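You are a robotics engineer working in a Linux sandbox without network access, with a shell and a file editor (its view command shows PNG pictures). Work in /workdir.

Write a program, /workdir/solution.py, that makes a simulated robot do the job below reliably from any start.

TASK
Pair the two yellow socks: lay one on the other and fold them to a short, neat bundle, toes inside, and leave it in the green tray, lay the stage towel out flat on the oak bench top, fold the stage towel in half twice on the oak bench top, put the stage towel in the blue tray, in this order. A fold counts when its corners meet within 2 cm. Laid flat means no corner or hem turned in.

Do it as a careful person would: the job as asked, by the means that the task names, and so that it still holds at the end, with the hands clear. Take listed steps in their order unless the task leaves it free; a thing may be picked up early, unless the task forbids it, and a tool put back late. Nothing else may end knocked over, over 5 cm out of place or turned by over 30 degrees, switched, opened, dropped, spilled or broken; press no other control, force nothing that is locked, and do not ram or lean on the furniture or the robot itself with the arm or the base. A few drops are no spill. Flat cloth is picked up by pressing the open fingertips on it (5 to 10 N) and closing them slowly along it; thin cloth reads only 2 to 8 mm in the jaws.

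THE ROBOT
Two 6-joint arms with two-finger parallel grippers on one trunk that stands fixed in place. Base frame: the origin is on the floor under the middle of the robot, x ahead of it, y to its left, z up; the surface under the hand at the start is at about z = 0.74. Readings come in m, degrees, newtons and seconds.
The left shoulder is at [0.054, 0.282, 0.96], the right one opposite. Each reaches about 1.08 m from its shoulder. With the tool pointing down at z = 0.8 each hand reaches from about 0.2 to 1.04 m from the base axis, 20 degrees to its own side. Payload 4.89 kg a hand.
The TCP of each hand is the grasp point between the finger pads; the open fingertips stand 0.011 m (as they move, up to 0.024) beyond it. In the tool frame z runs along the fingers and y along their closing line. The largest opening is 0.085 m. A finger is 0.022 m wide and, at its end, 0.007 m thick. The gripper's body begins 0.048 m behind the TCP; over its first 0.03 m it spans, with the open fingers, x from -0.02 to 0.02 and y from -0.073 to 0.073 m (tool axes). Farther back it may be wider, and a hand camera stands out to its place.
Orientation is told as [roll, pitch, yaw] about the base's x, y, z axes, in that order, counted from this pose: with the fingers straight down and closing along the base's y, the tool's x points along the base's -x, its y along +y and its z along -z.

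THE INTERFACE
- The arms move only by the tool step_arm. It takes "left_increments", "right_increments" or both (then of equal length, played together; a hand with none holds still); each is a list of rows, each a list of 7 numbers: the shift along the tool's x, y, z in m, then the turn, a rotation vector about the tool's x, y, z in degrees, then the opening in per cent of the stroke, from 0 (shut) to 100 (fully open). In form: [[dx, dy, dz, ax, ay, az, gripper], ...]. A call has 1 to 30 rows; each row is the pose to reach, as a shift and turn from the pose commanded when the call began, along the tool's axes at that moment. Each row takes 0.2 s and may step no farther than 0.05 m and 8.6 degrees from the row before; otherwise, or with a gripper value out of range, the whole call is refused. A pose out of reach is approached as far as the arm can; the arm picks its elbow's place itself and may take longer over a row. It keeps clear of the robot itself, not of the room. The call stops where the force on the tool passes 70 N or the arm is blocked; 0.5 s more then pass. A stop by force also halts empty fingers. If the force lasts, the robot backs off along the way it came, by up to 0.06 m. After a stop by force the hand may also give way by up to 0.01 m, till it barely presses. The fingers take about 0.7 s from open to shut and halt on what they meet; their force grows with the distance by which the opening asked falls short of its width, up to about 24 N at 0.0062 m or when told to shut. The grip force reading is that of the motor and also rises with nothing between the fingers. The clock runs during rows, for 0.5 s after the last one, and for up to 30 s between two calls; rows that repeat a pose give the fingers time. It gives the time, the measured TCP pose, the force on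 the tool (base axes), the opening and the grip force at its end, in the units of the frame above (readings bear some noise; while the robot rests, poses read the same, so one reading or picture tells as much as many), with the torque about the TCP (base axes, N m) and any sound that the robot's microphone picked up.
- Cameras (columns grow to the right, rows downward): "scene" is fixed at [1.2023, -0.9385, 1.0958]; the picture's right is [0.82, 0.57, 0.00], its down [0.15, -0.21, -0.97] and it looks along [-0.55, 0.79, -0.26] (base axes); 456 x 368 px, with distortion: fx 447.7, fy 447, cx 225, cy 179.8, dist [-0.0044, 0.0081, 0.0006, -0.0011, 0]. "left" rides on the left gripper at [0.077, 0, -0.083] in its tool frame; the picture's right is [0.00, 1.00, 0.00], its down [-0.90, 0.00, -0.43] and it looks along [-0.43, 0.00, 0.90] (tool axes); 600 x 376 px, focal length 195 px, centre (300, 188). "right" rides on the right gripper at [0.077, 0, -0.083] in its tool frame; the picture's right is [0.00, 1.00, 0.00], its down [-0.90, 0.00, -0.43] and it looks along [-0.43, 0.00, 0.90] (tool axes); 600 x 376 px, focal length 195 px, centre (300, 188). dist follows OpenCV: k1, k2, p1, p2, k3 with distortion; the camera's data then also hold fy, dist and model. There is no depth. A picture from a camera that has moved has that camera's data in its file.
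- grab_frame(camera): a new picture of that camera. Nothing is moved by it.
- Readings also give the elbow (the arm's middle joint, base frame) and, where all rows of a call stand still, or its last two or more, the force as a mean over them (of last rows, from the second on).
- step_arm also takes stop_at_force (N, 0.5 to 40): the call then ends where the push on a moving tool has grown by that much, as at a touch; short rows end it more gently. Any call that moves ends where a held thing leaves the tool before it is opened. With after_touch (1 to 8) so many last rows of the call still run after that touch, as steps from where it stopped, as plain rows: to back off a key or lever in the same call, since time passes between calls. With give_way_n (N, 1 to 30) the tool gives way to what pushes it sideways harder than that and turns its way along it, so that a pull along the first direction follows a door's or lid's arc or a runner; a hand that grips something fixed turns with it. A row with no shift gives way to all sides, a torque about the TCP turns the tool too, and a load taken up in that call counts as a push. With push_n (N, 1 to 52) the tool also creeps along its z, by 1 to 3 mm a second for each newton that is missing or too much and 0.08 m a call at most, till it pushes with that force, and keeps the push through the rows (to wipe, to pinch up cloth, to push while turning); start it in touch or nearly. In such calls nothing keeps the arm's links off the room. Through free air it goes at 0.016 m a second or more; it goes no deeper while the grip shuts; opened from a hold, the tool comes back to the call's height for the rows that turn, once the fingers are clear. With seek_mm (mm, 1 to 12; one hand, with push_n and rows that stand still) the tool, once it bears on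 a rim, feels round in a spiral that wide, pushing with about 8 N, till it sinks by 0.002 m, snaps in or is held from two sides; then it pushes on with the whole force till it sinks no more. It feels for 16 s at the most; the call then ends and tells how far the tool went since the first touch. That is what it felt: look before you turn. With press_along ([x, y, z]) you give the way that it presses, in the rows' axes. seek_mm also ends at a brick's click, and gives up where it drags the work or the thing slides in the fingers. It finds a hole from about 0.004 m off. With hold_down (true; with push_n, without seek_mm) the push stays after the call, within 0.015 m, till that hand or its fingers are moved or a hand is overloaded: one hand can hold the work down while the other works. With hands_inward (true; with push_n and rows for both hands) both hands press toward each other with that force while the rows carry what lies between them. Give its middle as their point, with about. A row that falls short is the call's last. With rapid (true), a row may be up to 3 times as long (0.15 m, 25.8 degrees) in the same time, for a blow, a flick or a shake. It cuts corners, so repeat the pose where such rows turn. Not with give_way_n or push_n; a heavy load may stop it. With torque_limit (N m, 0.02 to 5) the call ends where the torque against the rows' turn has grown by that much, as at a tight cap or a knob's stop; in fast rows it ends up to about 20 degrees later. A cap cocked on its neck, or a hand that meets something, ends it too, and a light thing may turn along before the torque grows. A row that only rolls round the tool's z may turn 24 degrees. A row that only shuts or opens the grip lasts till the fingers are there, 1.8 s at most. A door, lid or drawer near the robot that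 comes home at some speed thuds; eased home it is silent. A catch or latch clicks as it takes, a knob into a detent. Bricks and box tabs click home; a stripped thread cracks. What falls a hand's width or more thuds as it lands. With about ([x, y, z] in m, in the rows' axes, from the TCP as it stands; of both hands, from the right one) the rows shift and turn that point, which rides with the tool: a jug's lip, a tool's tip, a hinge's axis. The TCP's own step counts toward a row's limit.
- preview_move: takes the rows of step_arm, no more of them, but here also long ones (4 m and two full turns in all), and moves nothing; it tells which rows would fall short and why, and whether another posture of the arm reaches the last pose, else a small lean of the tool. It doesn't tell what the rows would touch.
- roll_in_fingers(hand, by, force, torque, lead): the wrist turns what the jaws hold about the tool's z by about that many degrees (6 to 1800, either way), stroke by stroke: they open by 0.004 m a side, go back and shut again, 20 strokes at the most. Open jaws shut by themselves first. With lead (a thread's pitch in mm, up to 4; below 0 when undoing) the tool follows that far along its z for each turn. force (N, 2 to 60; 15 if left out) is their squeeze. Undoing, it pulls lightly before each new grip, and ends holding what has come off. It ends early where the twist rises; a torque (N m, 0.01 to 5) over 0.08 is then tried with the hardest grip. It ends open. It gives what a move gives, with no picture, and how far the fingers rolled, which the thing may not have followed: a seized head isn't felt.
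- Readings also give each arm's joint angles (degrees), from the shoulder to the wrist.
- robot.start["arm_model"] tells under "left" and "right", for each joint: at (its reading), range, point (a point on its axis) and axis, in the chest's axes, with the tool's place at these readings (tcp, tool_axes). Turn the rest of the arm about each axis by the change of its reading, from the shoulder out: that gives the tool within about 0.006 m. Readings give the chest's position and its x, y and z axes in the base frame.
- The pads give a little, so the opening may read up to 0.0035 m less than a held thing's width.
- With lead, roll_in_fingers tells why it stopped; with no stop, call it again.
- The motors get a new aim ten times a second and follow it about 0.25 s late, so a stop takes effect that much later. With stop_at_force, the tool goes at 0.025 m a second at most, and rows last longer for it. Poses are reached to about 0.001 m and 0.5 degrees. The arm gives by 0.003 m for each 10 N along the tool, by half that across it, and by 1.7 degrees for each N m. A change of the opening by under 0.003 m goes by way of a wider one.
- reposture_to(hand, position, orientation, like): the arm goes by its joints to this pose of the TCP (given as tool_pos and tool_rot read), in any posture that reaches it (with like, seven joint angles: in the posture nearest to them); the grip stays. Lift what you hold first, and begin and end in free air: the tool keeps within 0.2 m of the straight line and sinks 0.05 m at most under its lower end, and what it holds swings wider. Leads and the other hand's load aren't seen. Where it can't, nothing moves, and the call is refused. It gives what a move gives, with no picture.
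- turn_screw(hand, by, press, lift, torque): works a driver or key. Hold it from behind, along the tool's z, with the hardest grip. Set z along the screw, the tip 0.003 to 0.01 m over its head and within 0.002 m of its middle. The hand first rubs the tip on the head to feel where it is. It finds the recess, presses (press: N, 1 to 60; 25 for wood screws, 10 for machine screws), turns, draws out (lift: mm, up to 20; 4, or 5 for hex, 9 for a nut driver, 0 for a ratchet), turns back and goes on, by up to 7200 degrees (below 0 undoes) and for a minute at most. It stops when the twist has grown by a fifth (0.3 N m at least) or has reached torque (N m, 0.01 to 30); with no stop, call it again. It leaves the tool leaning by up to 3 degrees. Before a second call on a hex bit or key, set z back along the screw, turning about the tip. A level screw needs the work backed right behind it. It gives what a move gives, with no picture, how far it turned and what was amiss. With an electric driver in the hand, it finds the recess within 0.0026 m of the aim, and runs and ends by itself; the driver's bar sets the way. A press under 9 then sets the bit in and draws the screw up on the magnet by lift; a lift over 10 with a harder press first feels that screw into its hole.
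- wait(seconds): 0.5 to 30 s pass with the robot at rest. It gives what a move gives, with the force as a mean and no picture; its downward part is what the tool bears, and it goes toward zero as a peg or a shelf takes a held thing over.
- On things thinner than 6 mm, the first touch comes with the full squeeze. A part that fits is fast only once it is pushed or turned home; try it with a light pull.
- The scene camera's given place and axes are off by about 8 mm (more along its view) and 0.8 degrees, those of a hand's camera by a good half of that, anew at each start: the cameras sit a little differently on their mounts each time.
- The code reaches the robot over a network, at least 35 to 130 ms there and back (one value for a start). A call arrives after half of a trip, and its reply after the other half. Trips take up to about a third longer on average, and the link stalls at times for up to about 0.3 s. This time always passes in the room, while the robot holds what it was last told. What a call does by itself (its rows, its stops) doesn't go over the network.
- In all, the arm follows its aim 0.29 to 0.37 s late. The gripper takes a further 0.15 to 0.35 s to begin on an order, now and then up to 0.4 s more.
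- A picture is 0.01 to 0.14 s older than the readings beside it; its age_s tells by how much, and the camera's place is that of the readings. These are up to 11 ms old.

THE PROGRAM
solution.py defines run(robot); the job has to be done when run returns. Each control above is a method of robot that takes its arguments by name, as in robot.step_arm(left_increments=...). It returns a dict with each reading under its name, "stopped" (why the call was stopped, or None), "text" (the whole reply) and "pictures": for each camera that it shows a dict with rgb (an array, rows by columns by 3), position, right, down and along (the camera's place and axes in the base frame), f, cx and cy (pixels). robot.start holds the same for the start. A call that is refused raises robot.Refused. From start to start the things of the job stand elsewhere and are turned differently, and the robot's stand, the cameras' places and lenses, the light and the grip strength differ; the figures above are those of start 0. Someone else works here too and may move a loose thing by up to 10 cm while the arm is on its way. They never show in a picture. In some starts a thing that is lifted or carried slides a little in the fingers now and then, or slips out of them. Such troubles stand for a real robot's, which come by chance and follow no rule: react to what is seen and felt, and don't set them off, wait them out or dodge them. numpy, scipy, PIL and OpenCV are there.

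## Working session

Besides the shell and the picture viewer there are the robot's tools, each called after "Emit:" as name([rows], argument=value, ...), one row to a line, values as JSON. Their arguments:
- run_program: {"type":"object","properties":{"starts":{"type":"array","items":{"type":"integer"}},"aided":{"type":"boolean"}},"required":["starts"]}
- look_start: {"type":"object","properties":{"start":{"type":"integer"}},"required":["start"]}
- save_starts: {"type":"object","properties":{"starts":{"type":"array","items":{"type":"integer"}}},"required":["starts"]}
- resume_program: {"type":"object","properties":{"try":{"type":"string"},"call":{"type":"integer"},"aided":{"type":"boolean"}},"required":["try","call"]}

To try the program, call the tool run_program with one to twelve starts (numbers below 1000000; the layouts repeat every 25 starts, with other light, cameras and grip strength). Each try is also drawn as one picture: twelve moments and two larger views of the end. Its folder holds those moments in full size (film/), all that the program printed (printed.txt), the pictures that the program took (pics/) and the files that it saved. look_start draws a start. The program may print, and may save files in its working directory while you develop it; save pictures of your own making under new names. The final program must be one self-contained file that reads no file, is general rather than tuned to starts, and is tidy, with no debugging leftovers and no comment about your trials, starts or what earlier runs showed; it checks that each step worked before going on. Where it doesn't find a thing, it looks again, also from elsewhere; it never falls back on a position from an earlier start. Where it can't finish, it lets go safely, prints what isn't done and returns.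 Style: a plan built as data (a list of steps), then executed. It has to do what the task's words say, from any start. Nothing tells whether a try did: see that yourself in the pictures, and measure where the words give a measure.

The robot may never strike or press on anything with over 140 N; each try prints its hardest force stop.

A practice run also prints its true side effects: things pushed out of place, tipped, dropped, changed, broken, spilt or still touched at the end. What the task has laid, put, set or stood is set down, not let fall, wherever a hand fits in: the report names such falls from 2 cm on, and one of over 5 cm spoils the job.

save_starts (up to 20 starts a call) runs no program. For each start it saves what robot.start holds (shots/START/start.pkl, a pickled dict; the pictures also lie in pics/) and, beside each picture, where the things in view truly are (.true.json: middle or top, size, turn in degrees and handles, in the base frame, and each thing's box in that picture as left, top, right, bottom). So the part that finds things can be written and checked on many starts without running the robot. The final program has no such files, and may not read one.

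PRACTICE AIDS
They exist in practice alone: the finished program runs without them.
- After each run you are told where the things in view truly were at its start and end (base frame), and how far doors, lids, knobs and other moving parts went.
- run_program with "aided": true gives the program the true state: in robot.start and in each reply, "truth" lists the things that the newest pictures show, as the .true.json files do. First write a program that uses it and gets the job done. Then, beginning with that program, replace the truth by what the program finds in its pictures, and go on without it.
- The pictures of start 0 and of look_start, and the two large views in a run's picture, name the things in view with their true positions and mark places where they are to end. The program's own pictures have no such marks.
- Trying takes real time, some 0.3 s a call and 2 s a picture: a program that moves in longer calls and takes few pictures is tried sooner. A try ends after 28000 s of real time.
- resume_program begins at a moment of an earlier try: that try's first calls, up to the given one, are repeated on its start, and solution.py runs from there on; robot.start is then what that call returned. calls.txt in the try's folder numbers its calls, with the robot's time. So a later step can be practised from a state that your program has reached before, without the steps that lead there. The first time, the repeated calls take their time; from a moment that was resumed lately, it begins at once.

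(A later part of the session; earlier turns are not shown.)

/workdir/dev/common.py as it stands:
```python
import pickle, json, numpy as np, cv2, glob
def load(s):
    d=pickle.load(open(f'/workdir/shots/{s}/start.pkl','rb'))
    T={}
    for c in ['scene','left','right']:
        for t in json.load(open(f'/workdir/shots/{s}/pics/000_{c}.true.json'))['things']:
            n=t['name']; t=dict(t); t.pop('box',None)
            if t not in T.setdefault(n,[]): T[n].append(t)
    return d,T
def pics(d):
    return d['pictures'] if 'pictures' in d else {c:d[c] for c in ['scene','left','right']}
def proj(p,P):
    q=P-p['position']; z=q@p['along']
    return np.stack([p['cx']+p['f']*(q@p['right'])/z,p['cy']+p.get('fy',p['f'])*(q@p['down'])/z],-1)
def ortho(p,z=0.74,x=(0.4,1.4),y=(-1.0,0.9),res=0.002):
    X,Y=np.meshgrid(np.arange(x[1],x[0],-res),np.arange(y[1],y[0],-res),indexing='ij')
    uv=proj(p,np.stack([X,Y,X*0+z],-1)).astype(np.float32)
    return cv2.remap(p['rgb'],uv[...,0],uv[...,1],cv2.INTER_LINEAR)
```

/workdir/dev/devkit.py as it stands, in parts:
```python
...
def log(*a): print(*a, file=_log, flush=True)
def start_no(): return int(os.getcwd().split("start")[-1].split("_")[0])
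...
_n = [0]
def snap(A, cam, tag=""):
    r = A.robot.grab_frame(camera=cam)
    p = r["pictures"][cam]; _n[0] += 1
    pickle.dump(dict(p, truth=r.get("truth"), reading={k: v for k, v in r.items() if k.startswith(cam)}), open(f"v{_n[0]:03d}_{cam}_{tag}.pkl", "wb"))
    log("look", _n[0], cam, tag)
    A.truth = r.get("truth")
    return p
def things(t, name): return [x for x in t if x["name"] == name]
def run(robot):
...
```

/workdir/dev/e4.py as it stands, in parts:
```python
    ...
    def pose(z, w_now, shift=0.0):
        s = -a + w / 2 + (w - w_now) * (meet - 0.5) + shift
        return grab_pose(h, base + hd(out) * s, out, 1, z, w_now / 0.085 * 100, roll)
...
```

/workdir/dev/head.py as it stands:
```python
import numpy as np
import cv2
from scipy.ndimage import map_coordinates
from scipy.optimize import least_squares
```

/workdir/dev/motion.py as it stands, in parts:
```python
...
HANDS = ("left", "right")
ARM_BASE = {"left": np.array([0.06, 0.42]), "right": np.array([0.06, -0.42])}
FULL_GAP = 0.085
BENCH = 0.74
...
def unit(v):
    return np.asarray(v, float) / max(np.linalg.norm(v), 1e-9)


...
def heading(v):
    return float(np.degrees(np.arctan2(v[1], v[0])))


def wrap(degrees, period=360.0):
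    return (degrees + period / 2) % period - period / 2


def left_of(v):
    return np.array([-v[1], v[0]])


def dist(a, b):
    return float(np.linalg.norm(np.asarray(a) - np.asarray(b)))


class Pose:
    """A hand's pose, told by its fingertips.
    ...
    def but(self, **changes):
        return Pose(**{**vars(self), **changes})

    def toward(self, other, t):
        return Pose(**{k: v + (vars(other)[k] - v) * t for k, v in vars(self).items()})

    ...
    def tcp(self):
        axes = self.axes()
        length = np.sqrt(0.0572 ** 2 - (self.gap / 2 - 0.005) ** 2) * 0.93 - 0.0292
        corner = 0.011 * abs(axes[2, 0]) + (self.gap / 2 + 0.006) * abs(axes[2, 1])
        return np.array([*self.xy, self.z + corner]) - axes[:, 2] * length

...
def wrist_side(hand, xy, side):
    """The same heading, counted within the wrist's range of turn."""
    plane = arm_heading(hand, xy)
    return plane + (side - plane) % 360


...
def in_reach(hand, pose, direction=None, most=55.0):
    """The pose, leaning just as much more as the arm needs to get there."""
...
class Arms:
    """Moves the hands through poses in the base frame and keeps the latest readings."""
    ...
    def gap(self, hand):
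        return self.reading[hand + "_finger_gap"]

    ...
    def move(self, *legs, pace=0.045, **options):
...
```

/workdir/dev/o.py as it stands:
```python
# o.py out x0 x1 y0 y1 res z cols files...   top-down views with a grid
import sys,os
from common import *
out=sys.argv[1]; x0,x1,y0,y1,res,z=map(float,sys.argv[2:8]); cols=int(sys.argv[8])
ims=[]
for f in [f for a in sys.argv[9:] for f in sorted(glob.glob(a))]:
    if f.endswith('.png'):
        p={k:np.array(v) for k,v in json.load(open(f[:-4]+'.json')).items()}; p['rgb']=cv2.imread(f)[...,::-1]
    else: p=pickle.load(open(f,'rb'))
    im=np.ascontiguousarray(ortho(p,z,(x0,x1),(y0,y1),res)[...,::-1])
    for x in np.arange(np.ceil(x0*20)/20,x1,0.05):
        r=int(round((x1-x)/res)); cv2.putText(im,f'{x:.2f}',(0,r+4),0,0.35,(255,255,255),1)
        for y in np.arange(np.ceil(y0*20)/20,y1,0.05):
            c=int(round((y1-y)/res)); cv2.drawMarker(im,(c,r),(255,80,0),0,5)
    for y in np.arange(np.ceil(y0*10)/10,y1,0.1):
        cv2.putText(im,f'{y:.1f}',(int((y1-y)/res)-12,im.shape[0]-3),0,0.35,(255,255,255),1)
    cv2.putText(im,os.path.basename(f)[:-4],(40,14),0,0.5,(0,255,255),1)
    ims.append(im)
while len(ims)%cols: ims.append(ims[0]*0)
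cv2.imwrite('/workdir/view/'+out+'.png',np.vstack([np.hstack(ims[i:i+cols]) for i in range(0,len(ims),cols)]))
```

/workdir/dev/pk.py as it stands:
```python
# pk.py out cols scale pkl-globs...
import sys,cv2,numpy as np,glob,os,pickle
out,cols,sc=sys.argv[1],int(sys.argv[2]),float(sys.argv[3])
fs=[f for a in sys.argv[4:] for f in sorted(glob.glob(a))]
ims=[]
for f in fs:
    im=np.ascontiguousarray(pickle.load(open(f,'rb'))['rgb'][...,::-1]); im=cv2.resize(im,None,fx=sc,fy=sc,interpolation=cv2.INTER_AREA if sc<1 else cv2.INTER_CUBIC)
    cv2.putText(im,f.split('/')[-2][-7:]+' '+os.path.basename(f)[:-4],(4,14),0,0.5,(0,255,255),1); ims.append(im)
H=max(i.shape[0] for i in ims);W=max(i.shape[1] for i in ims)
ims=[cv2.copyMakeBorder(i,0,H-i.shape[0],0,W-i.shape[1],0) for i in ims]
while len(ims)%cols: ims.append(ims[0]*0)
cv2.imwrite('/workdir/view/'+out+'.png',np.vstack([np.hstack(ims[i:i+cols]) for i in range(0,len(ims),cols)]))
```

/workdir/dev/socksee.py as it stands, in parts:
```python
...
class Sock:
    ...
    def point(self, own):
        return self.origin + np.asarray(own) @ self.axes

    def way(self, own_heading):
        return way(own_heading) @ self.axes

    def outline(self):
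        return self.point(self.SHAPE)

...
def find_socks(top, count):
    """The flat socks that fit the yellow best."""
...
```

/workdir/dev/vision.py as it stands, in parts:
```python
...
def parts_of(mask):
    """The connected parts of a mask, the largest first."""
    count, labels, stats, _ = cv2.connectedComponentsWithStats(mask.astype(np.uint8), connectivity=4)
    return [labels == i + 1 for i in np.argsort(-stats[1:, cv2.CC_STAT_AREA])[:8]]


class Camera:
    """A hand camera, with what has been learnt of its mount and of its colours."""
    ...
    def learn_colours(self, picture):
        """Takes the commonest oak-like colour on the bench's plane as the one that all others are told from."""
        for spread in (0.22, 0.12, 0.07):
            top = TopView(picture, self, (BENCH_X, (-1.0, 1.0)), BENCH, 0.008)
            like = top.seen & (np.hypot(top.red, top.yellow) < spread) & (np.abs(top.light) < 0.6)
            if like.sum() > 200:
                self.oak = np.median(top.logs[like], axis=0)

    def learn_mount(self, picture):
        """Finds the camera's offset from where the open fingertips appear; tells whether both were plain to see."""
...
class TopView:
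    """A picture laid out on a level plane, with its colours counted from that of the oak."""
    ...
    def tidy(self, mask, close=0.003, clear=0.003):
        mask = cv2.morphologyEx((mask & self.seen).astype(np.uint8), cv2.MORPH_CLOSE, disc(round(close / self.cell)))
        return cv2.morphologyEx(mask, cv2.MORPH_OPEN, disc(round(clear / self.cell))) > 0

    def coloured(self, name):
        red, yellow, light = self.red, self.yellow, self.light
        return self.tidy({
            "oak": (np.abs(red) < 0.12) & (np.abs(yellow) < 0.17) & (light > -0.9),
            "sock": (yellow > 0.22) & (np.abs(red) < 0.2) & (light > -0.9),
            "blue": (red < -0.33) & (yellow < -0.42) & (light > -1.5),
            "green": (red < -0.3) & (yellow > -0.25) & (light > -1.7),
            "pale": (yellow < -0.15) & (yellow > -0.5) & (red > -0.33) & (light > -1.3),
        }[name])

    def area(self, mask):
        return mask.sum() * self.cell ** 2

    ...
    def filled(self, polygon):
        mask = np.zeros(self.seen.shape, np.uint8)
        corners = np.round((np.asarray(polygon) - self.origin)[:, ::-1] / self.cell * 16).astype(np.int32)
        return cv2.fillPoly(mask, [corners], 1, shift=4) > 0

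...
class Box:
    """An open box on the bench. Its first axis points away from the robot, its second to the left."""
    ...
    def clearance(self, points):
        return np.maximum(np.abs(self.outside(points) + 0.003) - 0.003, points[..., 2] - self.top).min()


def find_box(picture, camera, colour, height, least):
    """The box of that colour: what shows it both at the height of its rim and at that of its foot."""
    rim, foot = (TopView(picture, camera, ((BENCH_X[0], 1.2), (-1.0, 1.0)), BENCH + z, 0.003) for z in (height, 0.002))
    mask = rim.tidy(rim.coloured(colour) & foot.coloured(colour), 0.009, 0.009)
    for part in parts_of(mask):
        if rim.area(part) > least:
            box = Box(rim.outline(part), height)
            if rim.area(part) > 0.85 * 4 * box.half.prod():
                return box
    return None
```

```bash
cd /workdir/dev; cat > prim.py <<'E'

# ---------------------------------------------------------------- handling cloth

def hand_skin(pose):
    """Points on the outside of a gripper and its camera."""
    half, axes = pose.gap / 2, pose.axes()
    heights = np.arange(0, 0.125, 0.008)
    steps = [0, 0.035, 0.05, 0.065, 0.085, 0.12]
    wide = np.interp(heights, steps, [half + 0.008, half + 0.014, half + 0.028, max(half + 0.03, 0.055), 0.073, 0.073])
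    deep = np.interp(heights, steps, [0.011, 0.011, 0.014, 0.02, 0.025, 0.04])
    points = [[a * d, b * w, 0.02 - h] for h, w, d in zip(heights, wide, deep)
              for a in (-1, 1) for b in np.linspace(-1, 1, 9)]
    points += [[x, y, -0.068 + 0.45 * (x - 0.077) * (x > 0.077)] for x in np.arange(0.03, 0.101, 0.007) for y in (-0.022, 0, 0.022)]
    return pose.tcp() + np.array(points) @ axes.T


class Pinch:
    """A way to take an edge: the inner finger pins the cloth while the outer one scoops the edge up against it."""

    def __init__(self, hand, edge, out, side, inset, opening, roll=6.0, meet=0.15):
        self.hand, self.out = hand, out
        start = Pose(edge + out * (opening / 2 - inset), BENCH, wrist_side(hand, edge, side), -out * roll, opening)
        nod = left_of(out) * np.sign(left_of(out) @ (edge - ARM_BASE[hand]))
        self.open = in_reach(hand, start, nod, 40)
        self.shut = self.open.but(xy=edge + out * (meet * opening - inset), gap=0.0)

    def room(self, boxes):
        return min(box.clearance(hand_skin(pose)) for box in boxes for pose in (self.open, self.shut))


def pinch(arms, pinches, floor, force=7.0, rows=6):
    def each(pose, z, **changes):
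        return {p.hand: getattr(p, pose).but(z=z, **changes) for p in pinches}

    z = floor + 0.003
    arms.move(each("open", floor + 0.03), {**each("open", z), "pace": 0.014})
    wiggle = {p.hand: p.shut.but(z=z, side=p.shut.side + 1) for p in pinches}
    arms.move({**each("open", z), "rows": 3}, {**each("shut", z), "rows": rows}, wiggle, each("shut", z), push_n=force)


def release(arms, outs, opening=0.016, sweep=0.03, rise=0.004):
    """Opens the jaws a little and strokes the held edge down flat, outward."""
    start = {hand: arms.pose[hand] for hand in outs}

    def each(along, up, gap):
        return {h: p.but(xy=p.xy + outs[h] * along, z=p.z + up, gap=gap) for h, p in start.items()}

    arms.move({**each(opening / 2 - 0.002, 0, opening), "rows": 3}, {"rows": 1}, {**each(sweep, rise, opening), "rows": 3},
              {**each(sweep + 0.005, 0.07, opening), "rows": 3})


class Bench:
    def __init__(self, robot):
        self.robot, self.arms = robot, Arms(robot)
        self.cameras = {hand: Camera() for hand in HANDS}
        self.boxes = {}

    def picture(self, hand):
        picture = self.robot.grab_frame(camera=hand)["pictures"][hand]
        return {**picture, "gap": self.arms.gap(hand)}

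    def parked(self, hand):
        return Pose((0.55, self.middle + (0.42 if hand == "left" else -0.42)), 1.05, 180)

    def viewpoint(self, spot, height, gap=0.0):
        return Pose(np.array(spot) + [0.077 - 0.22 * height, 0], BENCH + height - 0.1, 180, gap=gap)

    def look(self, hand, spot, height, z=BENCH + 0.003, gap=0.0, reach=0.33):
        other = HANDS[hand == "left"]
        self.arms.move({h: p.but(z=max(p.z, 0.88)) for h, p in self.arms.pose.items()},
                       {hand: self.viewpoint(spot, height, gap), other: self.parked(other)}, {"rows": 1})
        picture = self.picture(hand)
        return picture, TopView(picture, self.cameras[hand], [(c - reach, c + reach) for c in spot], z)

    def survey(self):
        self.arms.move({"left": self.viewpoint((0.83, 0.25), 0.55), "right": self.viewpoint((0.83, -0.35), 0.55)}, {"rows": 1})
        shots = {hand: self.picture(hand) for hand in HANDS}
        for hand in HANDS:
            self.cameras[hand].learn_colours(shots[hand])
        for again in (False, True):
            for name, hand, colour, height, least in (("blue", "right", "blue", 0.035, 0.045), ("green", "right", "green", 0.035, 0.022),
                                                      ("basket", "left", "pale", 0.07, 0.1)):
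                self.boxes[name] = find_box(shots[hand], self.cameras[hand], colour, height, least)
            if again:
                break
            self.middle = (self.boxes["blue"].point(0, 1)[1] + self.boxes["basket"].point(0, -1)[1]) / 2
            for hand in HANDS:
                picture, _ = self.look(hand, (0.76, self.middle), 0.25, gap=FULL_GAP)
                ok = self.cameras[hand].learn_mount(picture)
                log(hand, ok, self.cameras[hand].shift)
E
python3 - <<'E'
s=open('/workdir/dev/devkit.py').read()
s=s.replace('''def things(''','''_pic = Bench.picture
_tag = [""]
def _picture(self, hand):
    p = snap(self.arms, hand, _tag[0], shift=self.cameras[hand].shift, oak=self.cameras[hand].oak, gap=self.arms.gap(hand))
    return {**p, "gap": self.arms.gap(hand)}
Bench.picture = _picture
def tag(t): _tag[0] = t; log("==", t)
def things(''').replace('def snap(A, cam, tag=""):','def snap(A, cam, tag="", **more):').replace('truth=r.get("truth"),','truth=r.get("truth"), **more,')
open('/workdir/dev/devkit.py','w').write(s)
E
cat > e6.py <<'E'
def best_pinch(B, hand, edge, out, prefer, *a, **k):
    c = [Pinch(hand, edge, out, heading(out) + s, *a, **k) for s in (90, -90)]
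    c.sort(key=lambda p: (-min(p.room(B.boxes.values()), 0.008), abs(wrap(p.open.side - prefer))))
    log("pinch", hand, edge.round(3), "room", [round(p.room(B.boxes.values()), 3) for p in c], c[0].open.side)
    return c[0]

def turn_over(A, hand, target, out, z, lift=0.6):
    a = A.pose[hand]
    turn = wrap(heading(out) - (a.side - 90), 180)
    b = Pose(target, z, a.side + turn)
    R = dist(a.xy, target) / 2
    legs = []
    for t in np.radians([25, 50, 75, 100, 125, 150, 180]):
        p = a.toward(b, (1 - np.cos(t)) / 2)
        legs.append({hand: p.but(z=p.z + lift * R * np.sin(t))})
    A.move(*legs, pace=0.03)

def main(robot):
    B = Bench(robot); A = B.arms; k = start_no() // 25
    tag("survey"); B.survey()
    for n, b in B.boxes.items(): log(n, b.centre, b.half * 2, heading(b.axes[0]))
    tag("socks"); _, top = B.look("right", (0.81, B.middle), 0.48)
    upper, lower = sorted(find_socks(top, 2), key=lambda s: s.outline()[:, 0].mean())
    for s in (upper, lower): log(s.origin, s.turn, s.mirror, s.misfit)
    inset, w, sweep, comp = [(0.02, 0.035, 0.03, 0), (0.028, 0.045, 0.04, 0.0), (0.02, 0.035, 0.012, 0), (0.015, 0.028, 0.025, 0)][k % 4]
    own = [(0.016, 0.041), (0.288, 0.175)]
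    own = dict(zip(HANDS, sorted(own, key=lambda p: -upper.point(p)[1])))
    P = [best_pinch(B, h, upper.point(own[h]), upper.way(116), 270 if h == "left" else 90, inset, w) for h in HANDS]
    A.move({"left": P[0].open.but(z=0.9), "right": P[1].open.but(z=0.9)})
    pinch(A, P, BENCH + 0.002)
    R = 0.135
    def over(sock, back, z, slack=0.0):
        o = sock.way(116); mid = sum(sock.point(own[h]) for h in HANDS) / 2
        return {h: Pose(sock.point(own[h]) - o * (inset + back) + unit(mid - sock.point(own[h])) * slack, z,
                        A.pose[h].side + wrap(heading(o) + 90 - A.pose[h].side, 180)) for h in HANDS}
    A.move(over(upper, 0.02, 0.80), over(upper, 0.07, 0.87), over(upper, 0.1, 0.92), over(lower, R + 0.015, 0.92), {"rows": 2})
    snap(A, "scene", "hang")
    A.move(*[over(lower, (R + 0.015) * (1 - np.cos(t)), 0.749 + (R - 0.01) * np.sin(t)) for t in np.radians([90, 72, 54, 36, 18, 0])], pace=0.025)
    release(A, {h: lower.way(116) for h in HANDS}, sweep=sweep)
    tag("paired"); mid = lower.point((0.175, 0.06)); B.look("right", mid, 0.33)
    tip = lower.point((0.326, 0.174)); hand = "left" if tip[1] > lower.origin[1] else "right"
    p = best_pinch(B, hand, tip, lower.way(50), 180, 0.04, 0.055, roll=8)
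    other = HANDS[hand == "left"]
    A.move({other: B.parked(other), hand: p.open.but(z=0.9)})
    pinch(A, [p], BENCH + 0.002)
    turn_over(A, hand, lower.point((0.085, 0.003)), lower.way(192), 0.756)
    release(A, {hand: lower.way(192)}, 0.02, 0.04)
    tag("fold1"); _, top = B.look(hand, lower.point((0.12, 0)), 0.3, z=0.75)
    line = (top.outline(parts_of(top.coloured("sock"))[0]) - lower.origin) @ lower.axes.T
    band = line[np.abs(line[:, 1] - 0.015) < 0.006]; end = band[band[:, 0].argmax()]
    log("end", end)
    p = best_pinch(B, hand, lower.point(end), lower.way(20), 180, 0.04, 0.06, roll=12)
    A.move({hand: p.open.but(z=0.9)})
    pinch(A, [p], BENCH + 0.004)
    turn_over(A, hand, lower.point((0.04, 0.0)), lower.way(175), 0.768)
    release(A, {hand: lower.way(175)}, 0.028, 0.04)
    tag("fold2"); _, top = B.look("right", lower.point((0.06, 0)), 0.28, z=0.755)
    line = (top.outline(parts_of(top.coloured("sock"))[0]) - lower.origin) @ lower.axes.T
    log("bundle", line.min(0), line.max(0))
    u = (line[:, 0].min() + line[:, 0].max()) / 2
    band = line[np.abs(line[:, 0] - u) < 0.006]; s = -np.sign(lower.axes[1][0])
    edge = band[(band[:, 1] * s).argmax()]; out = lower.axes[1] * s
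    p = best_pinch(B, "right", lower.point(edge), out, 90, 0.06, 0.08, roll=12, meet=0.3)
    A.move({"right": p.open.but(z=0.9)})
    pinch(A, [p], BENCH + 0.004, 9, 8)
    G = B.boxes["green"]
    goal = Pose(G.centre - G.axes[0] * 0.02, 0.755, A.pose["right"].side + wrap(heading(G.axes[1]) - A.pose["right"].side, 180))
    A.move({"right": A.pose["right"].but(z=0.88)}, {"right": goal.but(z=0.88, xy=G.centre + G.axes[0] * 0.03)}, {"rows": 2})
    snap(A, "scene", "carry"); snap(A, "right", "carry")
    A.move({"right": goal.but(z=0.81, xy=G.centre + G.axes[0] * 0.03)}, {"right": goal.but(z=0.78, xy=G.centre)}, {"right": goal}, pace=0.02)
    release(A, {"right": -G.axes[0]}, 0.045, 0.025)
    tag("tray"); B.look("right", G.centre, 0.28)
E
cat > mk.sh <<'E'
#!/bin/sh
cd /workdir/dev; cat head.py motion.py vision.py socksee.py prim.py devkit.py "$@" > ../solution.py; python3 -m py_compile ../solution.py
E
chmod +x mk.sh; ./mk.sh e6.py
```

```text
(no output)
```

Emit:
run_program(starts=[0,33,57,84], aided=true)

```text
start 0: the program crashed; ended at 3 s after 3 calls; force stops 0; side effects: none; picture: runs/009_start0/film.png
truly, at the start (base frame, m): green tray inside top [0.943, -0.358, 0.744], turned -87.0 degrees; yellow sock middle [0.729, 0.008, 0.742]; yellow sock middle [0.891, 0.009, 0.743]; stage towel middle [0.809, 0.403, 0.768]; oak bench top top [0.949, -0.15, 0.74], turned -90.0 degrees; blue tray inside top [0.711, -0.433, 0.744], turned -89.0 degrees; grey basket middle [0.832, 0.406, 0.775], turned -94.0 degrees
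truly, at the end (base frame, m): green tray inside top [0.943, -0.358, 0.744], turned -87.0 degrees; yellow sock middle [0.729, 0.008, 0.742]; yellow sock middle [0.891, 0.009, 0.743]; stage towel middle [0.809, 0.403, 0.768]; oak bench top top [0.949, -0.15, 0.74], turned -90.0 degrees; blue tray inside top [0.711, -0.433, 0.744], turned -89.0 degrees
Traceback (most recent call last):
  File "solution.py", line 556, in run
    try: main(robot)
         ~~~~^^^^^^^
  File "solution.py", line 577, in main
    tag("survey"); B.survey()
                   ~~~~~~~~^^
  File "solution.py", line 518, in survey
    self.middle = (self.boxes["blue"].point(0, 1)[1] + self.boxes["basket"].point(0, -1)[1]) / 2
                                                       ^^^^^^^^^^^^^^^^^^^^^^^^^^
AttributeError: 'NoneType' object has no attribute 'point'

start 33: the program crashed; ended at 3 s after 3 calls; force stops 0; side effects: none; picture: runs/009_start33/film.png
truly, at the start (base frame, m): green tray inside top [0.934, -0.298, 0.744], turned -93.0 degrees; yellow sock middle [0.73, 0.052, 0.742]; yellow sock middle [0.94, 0.028, 0.743]; stage towel middle [0.808, 0.453, 0.767]; oak bench top top [0.949, -0.1, 0.74], turned -90.0 degrees; blue tray inside top [0.692, -0.326, 0.744], turned -90.0 degrees; grey basket middle [0.816, 0.458, 0.775], turned -87.0 degrees; blue tray middle [0.692, -0.326, 0.757], turned -90.0 degrees
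truly, at the end (base frame, m): green tray inside top [0.934, -0.298, 0.744], turned -93.0 degrees; yellow sock middle [0.73, 0.052, 0.742]; yellow sock middle [0.94, 0.028, 0.743]; stage towel middle [0.808, 0.453, 0.767]; oak bench top top [0.949, -0.1, 0.74], turned -90.0 degrees; blue tray inside top [0.692, -0.326, 0.744], turned -90.0 degrees
Traceback (most recent call last):
  File "solution.py", line 556, in run
    try: main(robot)
         ~~~~^^^^^^^
  File "solution.py", line 577, in main
    tag("survey"); B.survey()
                   ~~~~~~~~^^
  File "solution.py", line 518, in survey
    self.middle = (self.boxes["blue"].point(0, 1)[1] + self.boxes["basket"].point(0, -1)[1]) / 2
                                                       ^^^^^^^^^^^^^^^^^^^^^^^^^^
AttributeError: 'NoneType' object has no attribute 'point'

start 57: the program ran to its end; ended at 52 s after 22 calls; force stops 0; side effects: gig sock is still touched; gig sock is still touched; picture: runs/009_start57/film.png
truly, at the start (base frame, m): green tray inside top [0.934, -0.515, 0.744], turned -91.0 degrees; yellow sock middle [0.68, -0.147, 0.742]; yellow sock middle [0.94, -0.188, 0.743]; stage towel middle [0.809, 0.252, 0.767]; oak bench top top [0.95, -0.3, 0.74], turned -90.0 degrees; blue tray inside top [0.696, -0.544, 0.744], turned -85.0 degrees; blue tray middle [0.696, -0.544, 0.757], turned -85.0 degrees; grey basket middle [0.822, 0.222, 0.775], turned -90.0 degrees; green tray middle [0.934, -0.515, 0.757], turned -91.0 degrees
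truly, at the end (base frame, m): green tray inside top [0.934, -0.515, 0.744], turned -91.0 degrees; yellow sock middle [0.933, -0.252, 0.764]; yellow sock middle [0.954, -0.241, 0.762]; stage towel middle [0.808, 0.252, 0.767]; oak bench top top [0.95, -0.3, 0.74], turned -90.0 degrees; blue tray inside top [0.696, -0.544, 0.744], turned -85.0 degrees; green tray middle [0.934, -0.515, 0.757], turned -91.0 degrees; blue tray middle [0.696, -0.544, 0.757], turned -85.0 degrees; teal t-shirt middle [1.214, 0.033, 0.788]
STOP out of reach

start 84: the program crashed; ended at 2 s after 3 calls; force stops 0; side effects: none; picture: runs/009_start84/film.png
truly, at the start (base frame, m): green tray inside top [0.929, -0.488, 0.744], turned -89.0 degrees; yellow sock middle [0.681, -0.118, 0.742]; yellow sock middle [0.891, -0.104, 0.743]; stage towel middle [0.809, 0.302, 0.768]; oak bench top top [0.949, -0.25, 0.74], turned -90.0 degrees; blue tray inside top [0.7, -0.472, 0.744], turned -92.0 degrees; grey basket middle [0.81, 0.305, 0.775], turned -92.0 degrees; blue tray middle [0.7, -0.472, 0.757], turned -92.0 degrees
truly, at the end (base frame, m): green tray inside top [0.929, -0.488, 0.744], turned -89.0 degrees; yellow sock middle [0.681, -0.118, 0.742]; yellow sock middle [0.891, -0.104, 0.743]; stage towel middle [0.809, 0.302, 0.768]; oak bench top top [0.949, -0.25, 0.74], turned -90.0 degrees; blue tray inside top [0.7, -0.472, 0.744], turned -92.0 degrees
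Traceback (most recent call last):
  File "solution.py", line 556, in run
    try: main(robot)
         ~~~~^^^^^^^
  File "solution.py", line 577, in main
    tag("survey"); B.survey()
                   ~~~~~~~~^^
  File "solution.py", line 518, in survey
    self.middle = (self.boxes["blue"].point(0, 1)[1] + self.boxes["basket"].point(0, -1)[1]) / 2
                                                       ^^^^^^^^^^^^^^^^^^^^^^^^^^
AttributeError: 'NoneType' object has no attribute 'point'
```

```bash
cd /workdir/dev; cut -c1-230 ../runs/009_start57/log.txt; python3 o.py a 0.72 1.12 -0.45 0.05 0.0013 0.745 3 '../runs/009_start57/v*paired*' '../runs/009_start57/v*fold*'; python3 pk.py b 3 0.7 '../runs/009_start0/v*' '../runs/009_start57/v*hang*'  '../runs/009_start57/v*carry*'; python3 -c "
import cv2,numpy as np
a=cv2.imread('../view/a.png');b=cv2.imread('../view/b.png');W=max(a.shape[1],b.shape[1])
cv2.imwrite('../view/a.png',np.vstack([cv2.copyMakeBorder(i,0,0,0,W-i.shape[1],0) for i in(a,b)]))"
```

```text
== survey
[2.3 +3] n7   l: [0.786, 0.25, 1.19] s180 l[0.0, 0.0] e[0.6, 1.7, 0.1] F[-0.2, 0.2, -0.2] gap 0.2 r: [0.786, -0.35, 1.19] s180 l[0.0, 0.0] e[1.2, 0.3, 0.3] F[-0.3, -0.2, 0.2] gap 0.1
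look 1 left survey
look 2 right survey
[6.5 +9] n14   l: [0.782, -0.174, 0.89] s180 l[7.0, -6.0] e[1.3, -0.1, -0.1] F[-0.4, 0.4, -0.5] gap 85.0 r: [0.55, -0.594, 1.05] s180 l[0.0, 0.0] e[-0.4, -0.2, 1.4] F[-0.3, -0.1, -0.5] gap 0.1
look 3 left survey
left True [-0.00153641 -0.0002865   0.00095945]
[11.3 +9] n14   l: [0.55, 0.246, 1.05] s180 l[0.0, 0.0] e[0.5, -0.9, -1.2] F[0.9, 0.1, -0.6] gap 0.1 r: [0.782, -0.174, 0.89] s180 l[0.0, 0.0] e[-0.3, -0.1, 1.0] F[1.1, -0.1, 0.0] gap 84.7
look 4 right survey
right True [ 0.00104803 -0.00277793 -0.00036393]
blue [ 0.69440875 -0.5438147 ] [0.2252576  0.28254987] 4.39870548248291
green [ 0.93108246 -0.51662952] [0.16279292 0.19342429] -1.2188644409179688
basket [0.815 0.224] [0.48  0.342] 0.0
== socks
[14.4 +7] n8   l: [0.55, 0.246, 1.05] s180 l[0.0, 0.0] e[0.5, -0.9, -1.2] F[0.0, -0.4, -0.2] gap 0.1 r: [0.781, -0.174, 1.12] s180 l[0.0, 0.0] e[-1.3, -0.9, -0.1] F[-0.9, 0.9, -0.1] gap 0.2
look 5 right socks
[ 0.69932226 -0.3319429 ] 111.17832038046906 -1 0.0014061270048841834
[ 0.91583479 -0.37369416] 68.07094698193819 1 0.0011817194754257798
pinch left [ 0.758 -0.   ] room [np.float64(0.023), np.float64(0.019)] 265.1783203804691
pinch right [ 0.732 -0.302] room [np.float64(0.057), np.float64(0.044)] 85.17832038046907
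[19.0 +9] n12   l: [0.756, 0.0, 0.9] s265 l[-6.0, 1.0] e[1.4, 1.9, -1.2] F[0.2, -0.4, -0.5] gap 35.5 r: [0.729, -0.302, 0.9] s85 l[-6.0, 1.0] e[-0.1, -0.4, -1.1] F[-1.0, -0.8, -0.3] gap 35.5
[20.7 +3] n5   l: [0.756, 0.0, 0.745] s265 l[-6.0, 1.0] e[1.4, -0.2, -0.2] F[0.4, -1.1, -0.3] gap 35.5 r: [0.729, -0.302, 0.745] s85 l[-6.0, 1.0] e[-0.1, 0.4, -1.0] F[-0.4, -0.7, -0.3] gap 35.5
[23.7 +17] n11 {'push_n': 7.0}  l: [0.744, 0.001, 0.745] s265 l[-6.0, 1.0] e[0.9, -0.6, -3.8] F[1.3, 0.3, 5.8] gap 2.1 r: [0.717, -0.301, 0.745] s85 l[-6.0, 1.0] e[0.4, 0.6, -3.7] F[0.5, 1.2, 6.6] gap 2.5
[29.5 +34] n24   l: [1.031, -0.029, 0.92] s274 l[40.0, -19.0] e[-0.4, 0.1, -3.2] F[0.4, -0.1, 0.6] gap 2.1 r: [1.053, -0.331, 0.92] s94 l[24.0, 2.0] e[-1.0, 0.3, -1.7] F[0.8, 0.3, 0.4] gap 2.0
look 6 scene hang
[32.8 +28] n12   l: [0.881, -0.04, 0.749] s274 l[5.0, -3.0] e[-0.7, -0.4, -0.5] F[0.2, 0.1, 0.4] gap 2.1 r: [0.904, -0.342, 0.749] s94 l[0.0, 0.0] e[-1.7, 1.4, -0.9] F[0.0, 0.5, 0.1] gap 2.0
[35.6 +17] n10   l: [0.864, -0.041, 0.819] s274 l[5.0, -3.0] e[0.4, 0.5, -0.2] F[-0.1, -0.3, -0.1] gap 16.1 r: [0.886, -0.342, 0.818] s94 l[0.0, -0.0] e[-0.0, -1.0, -0.5] F[0.4, 0.4, 0.8] gap 15.6
== paired
[39.4 +5] n15   l: [0.55, 0.246, 1.05] s180 l[0.0, 0.0] e[1.3, 0.4, -0.1] F[0.2, -0.4, -0.3] gap 0.0 r: [0.93, -0.189, 0.97] s180 l[6.0, 2.0] e[-0.4, -0.1, -1.0] F[-0.3, -0.1, 0.5] gap 0.3
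look 7 right paired
pinch left [ 0.876 -0.006] room [np.float64(-0.002), np.float64(-0.002)] 208.07094698193822
[43.7 +7] n13   l: [0.882, -0.017, 0.9] s208 l[5.0, -8.0] e[0.9, 0.7, 0.2] F[-0.3, 0.1, 0.0] gap 55.5 r: [0.55, -0.594, 1.05] s180 l[0.0, 0.0] e[0.4, -4.4, 0.9] F[0.4, 0.1, -0.2] gap 0.3
[45.4 +4] n5   l: [0.882, -0.017, 0.745] s208 l[4.0, -7.0] e[1.3, -0.1, 0.1] F[-0.7, -0.6, 0.0] gap 55.5
[48.4 +20] n11 {'push_n': 7.0}  l: [0.891, -0.034, 0.745] s208 l[4.0, -7.0] e[2.1, -0.4, -2.8] F[0.9, 0.4, 5.3] gap 3.8
[51.8 +29] n16   l: [0.945, -0.294, 0.756] s170 l[43.0, -35.0] e[-10.4, 45.9, 52.5] F[-0.2, -0.1, -0.7] gap 3.8
   NOTE ['left hand out of reach, approached as far as the arm can: row 13 (row 13: joint 3 at its end (1 is at the shoulder); short by 0.013 m and 1.0 degrees)']
```

View /workdir/view/a.png

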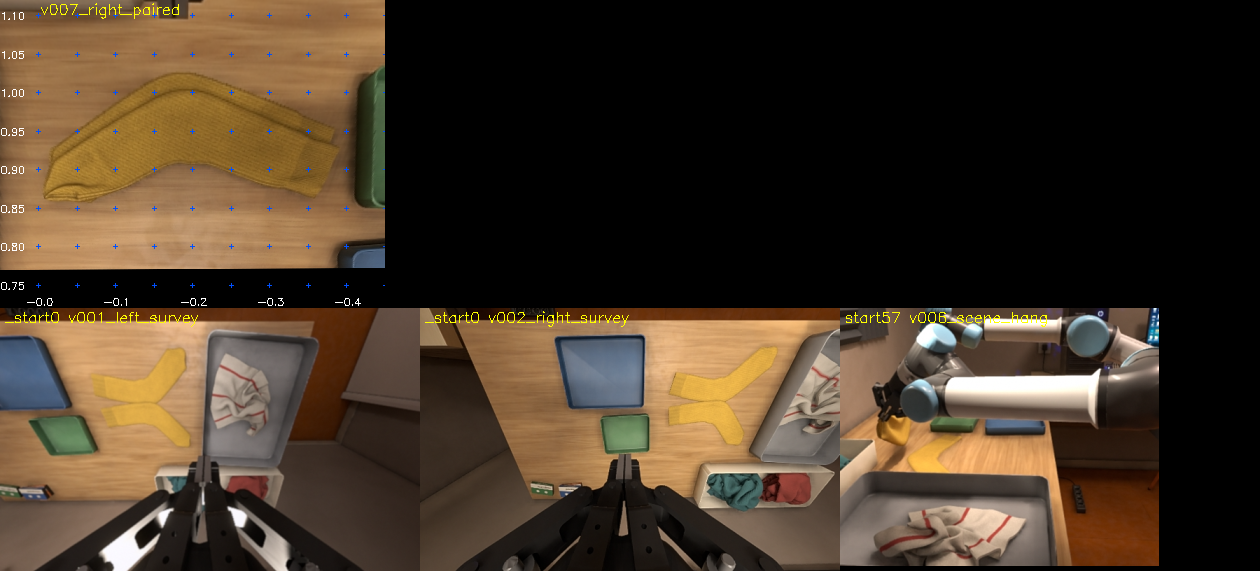

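```bash
cd /workdir/dev; cat > ld.py <<'E'
import pickle,glob,sys
exec(''.join(open('/workdir/dev/'+f).read() for f in ['head.py','motion.py','vision.py','socksee.py']))
def get(f):
    p=pickle.load(open(f,'rb')); c=Camera(); c.shift=p.get('shift',c.shift); c.oak=p.get('oak',c.oak); return p,c
def files(*g): return [f for a in g for f in sorted(glob.glob('/workdir/runs/'+a))]
def pic(top): return np.ascontiguousarray((np.exp(top.logs)-8).clip(0,255).astype(np.uint8)[...,::-1])
def gray(v,lo,hi): return cv2.cvtColor((np.clip((v-lo)/(hi-lo),0,1)*255).astype(np.uint8),cv2.COLOR_GRAY2BGR)
def px(top,P): return np.round((np.asarray(P)-top.origin)[...,::-1]/top.cell).astype(np.int32)
def show(ims,cols,name='a',labels=None,flip=True):
    if flip: ims=[np.ascontiguousarray(i[::-1,::-1]) for i in ims]
    for i,l in zip(ims,labels or []): cv2.putText(i,l,(3,12),0,0.42,(0,255,255),1)
    H=max(i.shape[0] for i in ims);W=max(i.shape[1] for i in ims)
    ims=[cv2.copyMakeBorder(i,0,H-i.shape[0]+2,0,W-i.shape[1]+2,0) for i in ims]
    while len(ims)%cols: ims.append(ims[0]*0)
    cv2.imwrite('/workdir/view/'+name+'.png',np.vstack([np.hstack(ims[i:i+cols]) for i in range(0,len(ims),cols)]))
def lab(f): return f.split('/')[-2].split('start')[-1]+' '+f.split('/')[-1][1:-4].replace('right','R').replace('left','L')
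E
python3 - <<'E'
exec(open('ld.py').read())
ims=[]
for f in files('009*/v001*'):
    p,c=get(f); c.learn_colours(p)
    t=TopView(p,c,((.5,1.25),(0,.7)),.81,.003)
    ims+=[pic(t),gray(t.yellow,-.5,-.1),gray(t.red,-.35,-.05),gray(t.light,-1,.5),gray(t.coloured('pale')*1.,0,1)]
show(ims,5)
E
```

```text
(no output)
```

View /workdir/view/a.png

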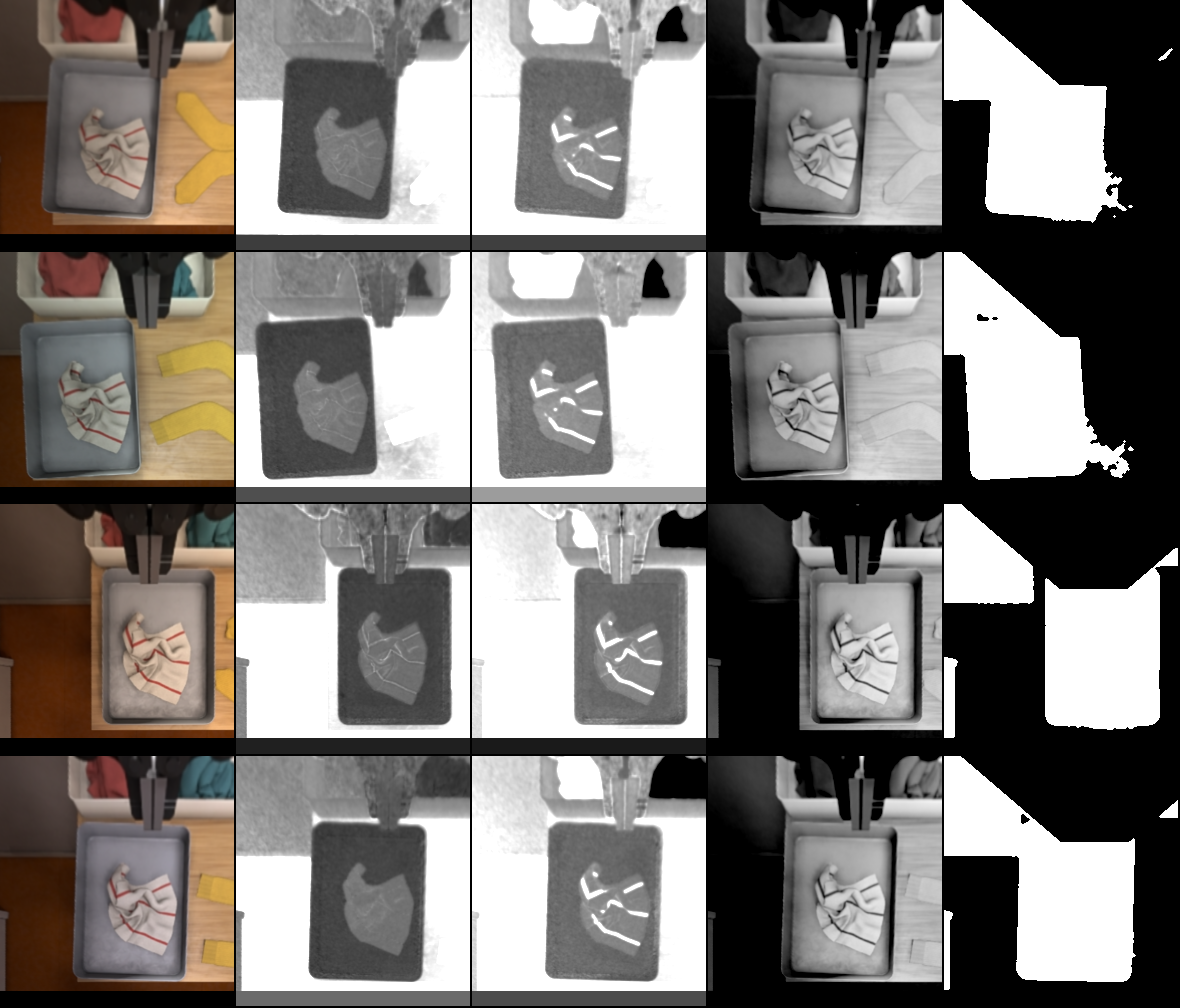

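```bash
cd /workdir/dev; python3 - <<'E'
s=open('vision.py').read()
s=s.replace('''            "pale": (yellow < -0.15) & (yellow > -0.5) & (red > -0.33) & (light > -1.3),
        }[name])
''','''            "grey": (np.abs(yellow - self.grey()) < 0.055) & (np.abs(red + 0.23) < 0.11) & (light > -1.3),
        }[name])

    def grey(self):
        """The tint of the basket, the coldest of the neutral things."""
        neutral = self.seen & (np.abs(self.red + 0.23) < 0.1) & (np.abs(self.yellow + 0.41) < 0.13) & (self.light > -1)
        return np.percentile(self.yellow[neutral], 30) if neutral.any() else -0.39
''')
s=s[:s.index('    mask = rim.tidy(rim.coloured(colour)')]+'''    hulls = []
    for top in (rim, foot):
        parts = parts_of(top.coloured(colour))
        if not parts:
            return None
        hulls.append(top.filled(cv2.convexHull(top.outline(parts[0]).astype(np.float32))[:, 0]))
    mask = hulls[0] & hulls[1]
    if rim.area(mask) < least:
        return None
    box = Box(rim.outline(mask), height)
    return box if rim.area(mask) > 0.88 * 4 * box.half.prod() else None
'''
open('vision.py','w').write(s)
s=open('prim.py').read()
s=s.replace('"pale"','"grey"').replace('self.viewpoint((0.83, 0.25), 0.55)','self.viewpoint((0.85, 0.35), 0.58)').replace('self.viewpoint((0.83, -0.35), 0.55)','self.viewpoint((0.85, -0.4), 0.58)')
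open('prim.py','w').write(s)
s=open('e6.py').read()
s=s.replace('hand = "left" if tip[1] > lower.origin[1] else "right"','hand = min(HANDS, key=lambda h: max(dist(q, ARM_BASE[h]) for q in (tip, lower.point((0.0, 0)))))')
s=s.replace('''    R = 0.135
''','''    R = 0.135
    inset += 0.01
''')
open('e6.py','w').write(s)
E
python3 - <<'E'
exec(open('ld.py').read())
for f in files('009*/v001*'):
    p,c=get(f); c.learn_colours(p); b=find_box(p,c,'grey',.07,.1)
    print(b.centre,b.half*2,heading(b.axes[0]),[(t['centre'],t['yaw']) for t in p['truth'] if t['name']=='grey basket'])
E
./mk.sh e6.py
```

```text
[0.83441687 0.39650464] [0.47094049 0.33531631] -3.1798324584960938 []
[0.8097757  0.46165005] [0.47168979 0.33899164] 3.094058036804199 []
[0.81799988 0.22549997] [0.46199994 0.33299994] 0.0 []
[0.80939319 0.30683606] [0.46776929 0.34019586] -1.4688034057617188 []
```

Emit:
run_program(starts=[0,33,57,84], aided=true)

```text
start 0: the program ran to its end; ended at 94 s after 42 calls; force stops 0; side effects: none; picture: runs/010_start0/film.png
truly, at the start (base frame, m): green tray inside top [0.943, -0.358, 0.744], turned -87.0 degrees; yellow sock middle [0.729, 0.008, 0.742]; yellow sock middle [0.891, 0.009, 0.743]; stage towel middle [0.809, 0.403, 0.768]; oak bench top top [0.949, -0.15, 0.74], turned -90.0 degrees; blue tray inside top [0.711, -0.433, 0.744], turned -89.0 degrees; grey basket middle [0.832, 0.406, 0.775], turned -94.0 degrees
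truly, at the end (base frame, m): green tray inside top [0.937, -0.358, 0.744], turned -87.0 degrees; yellow sock middle [0.91, -0.347, 0.76]; yellow sock middle [0.912, -0.348, 0.76]; stage towel middle [0.808, 0.407, 0.768]; oak bench top top [0.949, -0.15, 0.74], turned -90.0 degrees; blue tray inside top [0.711, -0.433, 0.744], turned -89.0 degrees; green tray middle [0.937, -0.358, 0.757], turned -87.0 degrees; blue tray middle [0.711, -0.433, 0.757], turned -89.0 degrees; grey basket middle [0.832, 0.411, 0.775], turned -93.0 degrees

start 33: the simulator could not run this start; take another

start 57: the program ran to its end; ended at 92 s after 42 calls; force stops 0; side effects: none; picture: runs/010_start57/film.png
truly, at the start (base frame, m): green tray inside top [0.934, -0.515, 0.744], turned -91.0 degrees; yellow sock middle [0.68, -0.147, 0.742]; yellow sock middle [0.94, -0.188, 0.743]; stage towel middle [0.809, 0.252, 0.767]; oak bench top top [0.95, -0.3, 0.74], turned -90.0 degrees; blue tray inside top [0.696, -0.544, 0.744], turned -85.0 degrees; blue tray middle [0.696, -0.544, 0.757], turned -85.0 degrees; grey basket middle [0.822, 0.222, 0.775], turned -90.0 degrees; green tray middle [0.934, -0.515, 0.757], turned -91.0 degrees
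truly, at the end (base frame, m): green tray inside top [0.932, -0.515, 0.744], turned -91.0 degrees; yellow sock middle [0.914, -0.476, 0.762]; yellow sock middle [0.925, -0.486, 0.763]; stage towel middle [0.809, 0.252, 0.767]; oak bench top top [0.95, -0.3, 0.74], turned -90.0 degrees; blue tray inside top [0.696, -0.544, 0.744], turned -85.0 degrees; green tray middle [0.932, -0.515, 0.757], turned -91.0 degrees; blue tray middle [0.696, -0.544, 0.757], turned -85.0 degrees; grey basket middle [0.822, 0.222, 0.775], turned -90.0 degrees

start 84: the program ran to its end; ended at 88 s after 42 calls; force stops 0; side effects: none; picture: runs/010_start84/film.png
truly, at the start (base frame, m): green tray inside top [0.929, -0.488, 0.744], turned -89.0 degrees; yellow sock middle [0.681, -0.118, 0.742]; yellow sock middle [0.891, -0.104, 0.743]; stage towel middle [0.809, 0.302, 0.768]; oak bench top top [0.949, -0.25, 0.74], turned -90.0 degrees; blue tray inside top [0.7, -0.472, 0.744], turned -92.0 degrees; grey basket middle [0.81, 0.305, 0.775], turned -92.0 degrees; blue tray middle [0.7, -0.472, 0.757], turned -92.0 degrees
truly, at the end (base frame, m): green tray inside top [0.927, -0.488, 0.744], turned -89.0 degrees; yellow sock middle [0.905, -0.492, 0.76]; yellow sock middle [0.906, -0.492, 0.759]; stage towel middle [0.809, 0.302, 0.768]; oak bench top top [0.949, -0.25, 0.74], turned -90.0 degrees; blue tray inside top [0.7, -0.472, 0.744], turned -92.0 degrees; green tray middle [0.927, -0.488, 0.757], turned -89.0 degrees; blue tray middle [0.7, -0.472, 0.757], turned -92.0 degrees; grey basket middle [0.81, 0.305, 0.775], turned -92.0 degrees
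```

```bash
cd /workdir/dev; cat > sv.py <<'E'
# sv.py out cols half cell z globs : top views centred on the yellow (or cream with T)
exec(open('/workdir/dev/ld.py').read())
out,cols,half,cell,z=sys.argv[1],int(sys.argv[2]),float(sys.argv[3]),float(sys.argv[4]),float(sys.argv[5])
ims=[];L=[]
for f in sorted(files(*sys.argv[6:])):
    p,c=get(f); t=TopView(p,c,((.5,1.15),(-.8,.4)),z,.004); m=parts_of(t.coloured('sock'))
    ctr=(t.grid[m[0]].min(0)+t.grid[m[0]].max(0))/2 if m else np.array([.8,0])
    t=TopView(p,c,[(ctr[0]-half*.75,ctr[0]+half*.75),(ctr[1]-half,ctr[1]+half)],z,cell); im=pic(t)
    im=np.clip(255*(im/np.percentile(im,99.5))**1.3,0,255).astype(np.uint8)
    for x in np.arange(.5,1.2,.05):
        for y in np.arange(-.8,.4,.05): cv2.drawMarker(im,tuple(map(int,px(t,(x,y)))),(255,60,0),0,3)
    ims.append(im); L.append(lab(f)+' %.2f %.2f'%tuple(ctr))
show(ims,cols,out,L)
E
python3 sv.py a 4 0.2 0.0013 0.75 '010*/v*paired*' '010*/v*fold*' '010*/v*tray*'; grep -h -A1 -E "push_n|^pinch|bundle|^end" ../runs/010_start{0,57,84}/log.txt | grep -E "push_n|^pinch|bundle|^end" | cut -c1-200
```

```text
pinch left [0.621 0.135] room [np.float64(0.054), np.float64(0.014)] 284.57992570101436
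pinch right [ 0.699 -0.158] room [np.float64(0.082), np.float64(0.044)] 104.57992570101432
[24.9 +30] n11 {'push_n': 7.0}  l: [0.635, 0.139, 0.745] s285 l[6.0, 2.0] e[0.2, -0.1, -3.8] F[-2.0, -0.4, 8.0] gap 2.3 r: [0.713, -0.154, 0.745] s105 l[6.0, 2.0] e[2.0, 0.1, -3.9] F[-1.3, -0.3, 6.7] 
pinch left [0.989 0.168] room [np.float64(-0.001), np.float64(-0.001)] 138.0725060648209
[48.4 +31] n11 {'push_n': 7.0}  l: [0.968, 0.144, 0.745] s138 l[6.0, -16.0] e[1.2, -2.2, -3.1] F[0.3, -0.3, 7.0] gap 4.0
end [0.22353118 0.01064395]
pinch left [0.841 0.043] room [np.float64(0.099), np.float64(0.099)] 168.0725060648209
[63.7 +42] n11 {'push_n': 7.0}  l: [0.835, 0.013, 0.747] s168 l[-2.0, -12.0] e[0.6, -1.5, -2.3] F[1.1, 0.7, 6.6] gap 7.6
bundle [-0.01495186 -0.03928015] [0.11287479 0.07130078]
pinch right [ 0.82  -0.142] room [np.float64(0.085), np.float64(0.039)] 98.07250606482094
[81.4 +77] n13 {'push_n': 9}  r: [0.856, -0.137, 0.747] s98 l[12.0, 2.0] e[2.8, 0.1, 2.6] F[1.1, -1.3, 11.3] gap 14.1
pinch left [ 0.758 -0.001] room [np.float64(0.03), np.float64(0.016)] 265.21757515072835
pinch right [ 0.732 -0.303] room [np.float64(0.055), np.float64(0.044)] 85.21757515072836
[24.3 +30] n11 {'push_n': 7.0}  l: [0.744, 0.001, 0.745] s265 l[-6.0, 1.0] e[-0.0, 0.3, -3.7] F[2.1, 0.5, 6.4] gap 2.2 r: [0.717, -0.301, 0.745] s85 l[-6.0, 1.0] e[0.8, 0.2, -3.7] F[1.2, -0.1, 7.7] ga
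pinch right [ 0.876 -0.007] room [np.float64(0.004), np.float64(0.004)] 207.98604747221685
[48.9 +23] n11 {'push_n': 7.0}  r: [0.891, -0.035, 0.745] s208 l[4.0, -7.0] e[0.2, -0.7, -2.6] F[0.0, 0.7, 6.4] gap 3.8
end [0.23212064 0.01081493]
pinch right [ 0.992 -0.155] room [np.float64(0.13), np.float64(0.13)] 177.98604747221682
[63.2 +33] n11 {'push_n': 7.0}  r: [0.991, -0.186, 0.747] s178 l[17.0, -13.0] e[3.7, -2.0, -2.8] F[2.9, 2.2, 6.2] gap 6.4
bundle [-0.01018409 -0.04367087] [0.11547047 0.0813092 ]
pinch right [ 0.86  -0.294] room [np.float64(0.065), np.float64(0.039)] 67.98604747221682
[79.7 +75] n13 {'push_n': 9}  r: [0.893, -0.308, 0.747] s68 l[11.0, -4.0] e[1.9, -0.8, 3.0] F[1.0, -0.8, 10.9] gap 9.2
pinch left [0.693 0.044] room [np.float64(0.039), np.float64(0.009)] 288.7532444202602
pinch right [ 0.791 -0.243] room [np.float64(0.049), np.float64(0.044)] 108.75324442026022
[24.3 +29] n11 {'push_n': 7.0}  l: [0.682, 0.041, 0.745] s289 l[-6.0, -2.0] e[1.1, 0.9, -3.8] F[-1.0, -0.3, 6.0] gap 2.7 r: [0.781, -0.246, 0.745] s109 l[-6.0, -2.0] e[1.1, 0.8, -3.8] F[0.0, 0.7, 7.9]
pinch right [ 0.981 -0.274] room [np.float64(0.037), np.float64(0.044)] 218.37108788771647
[44.5 +33] n11 {'push_n': 7.0}  r: [0.961, -0.25, 0.745] s218 l[1.0, 11.0] e[-1.1, 0.5, -3.3] F[1.5, -0.3, 7.4] gap 4.6
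end [0.23644096 0.00966974]
pinch right [ 0.838 -0.154] room [np.float64(0.091), np.float64(0.091)] 188.37108788771647
[59.0 +43] n11 {'push_n': 7.0}  r: [0.833, -0.123, 0.747] s188 l[-2.0, 12.0] e[1.8, 3.3, -2.2] F[1.3, -1.4, 7.0] gap 7.3
bundle [-0.00239672 -0.04234733] [0.11623028 0.07092525]
pinch right [0.822 0.027] room [np.float64(0.011), np.float64(0.06)] 78.37108788771647
[75.4 +79] n13 {'push_n': 9}  r: [0.857, 0.02, 0.747] s78 l[12.0, -2.0] e[2.4, -2.4, 3.7] F[0.4, 0.1, 12.6] gap 13.4
```

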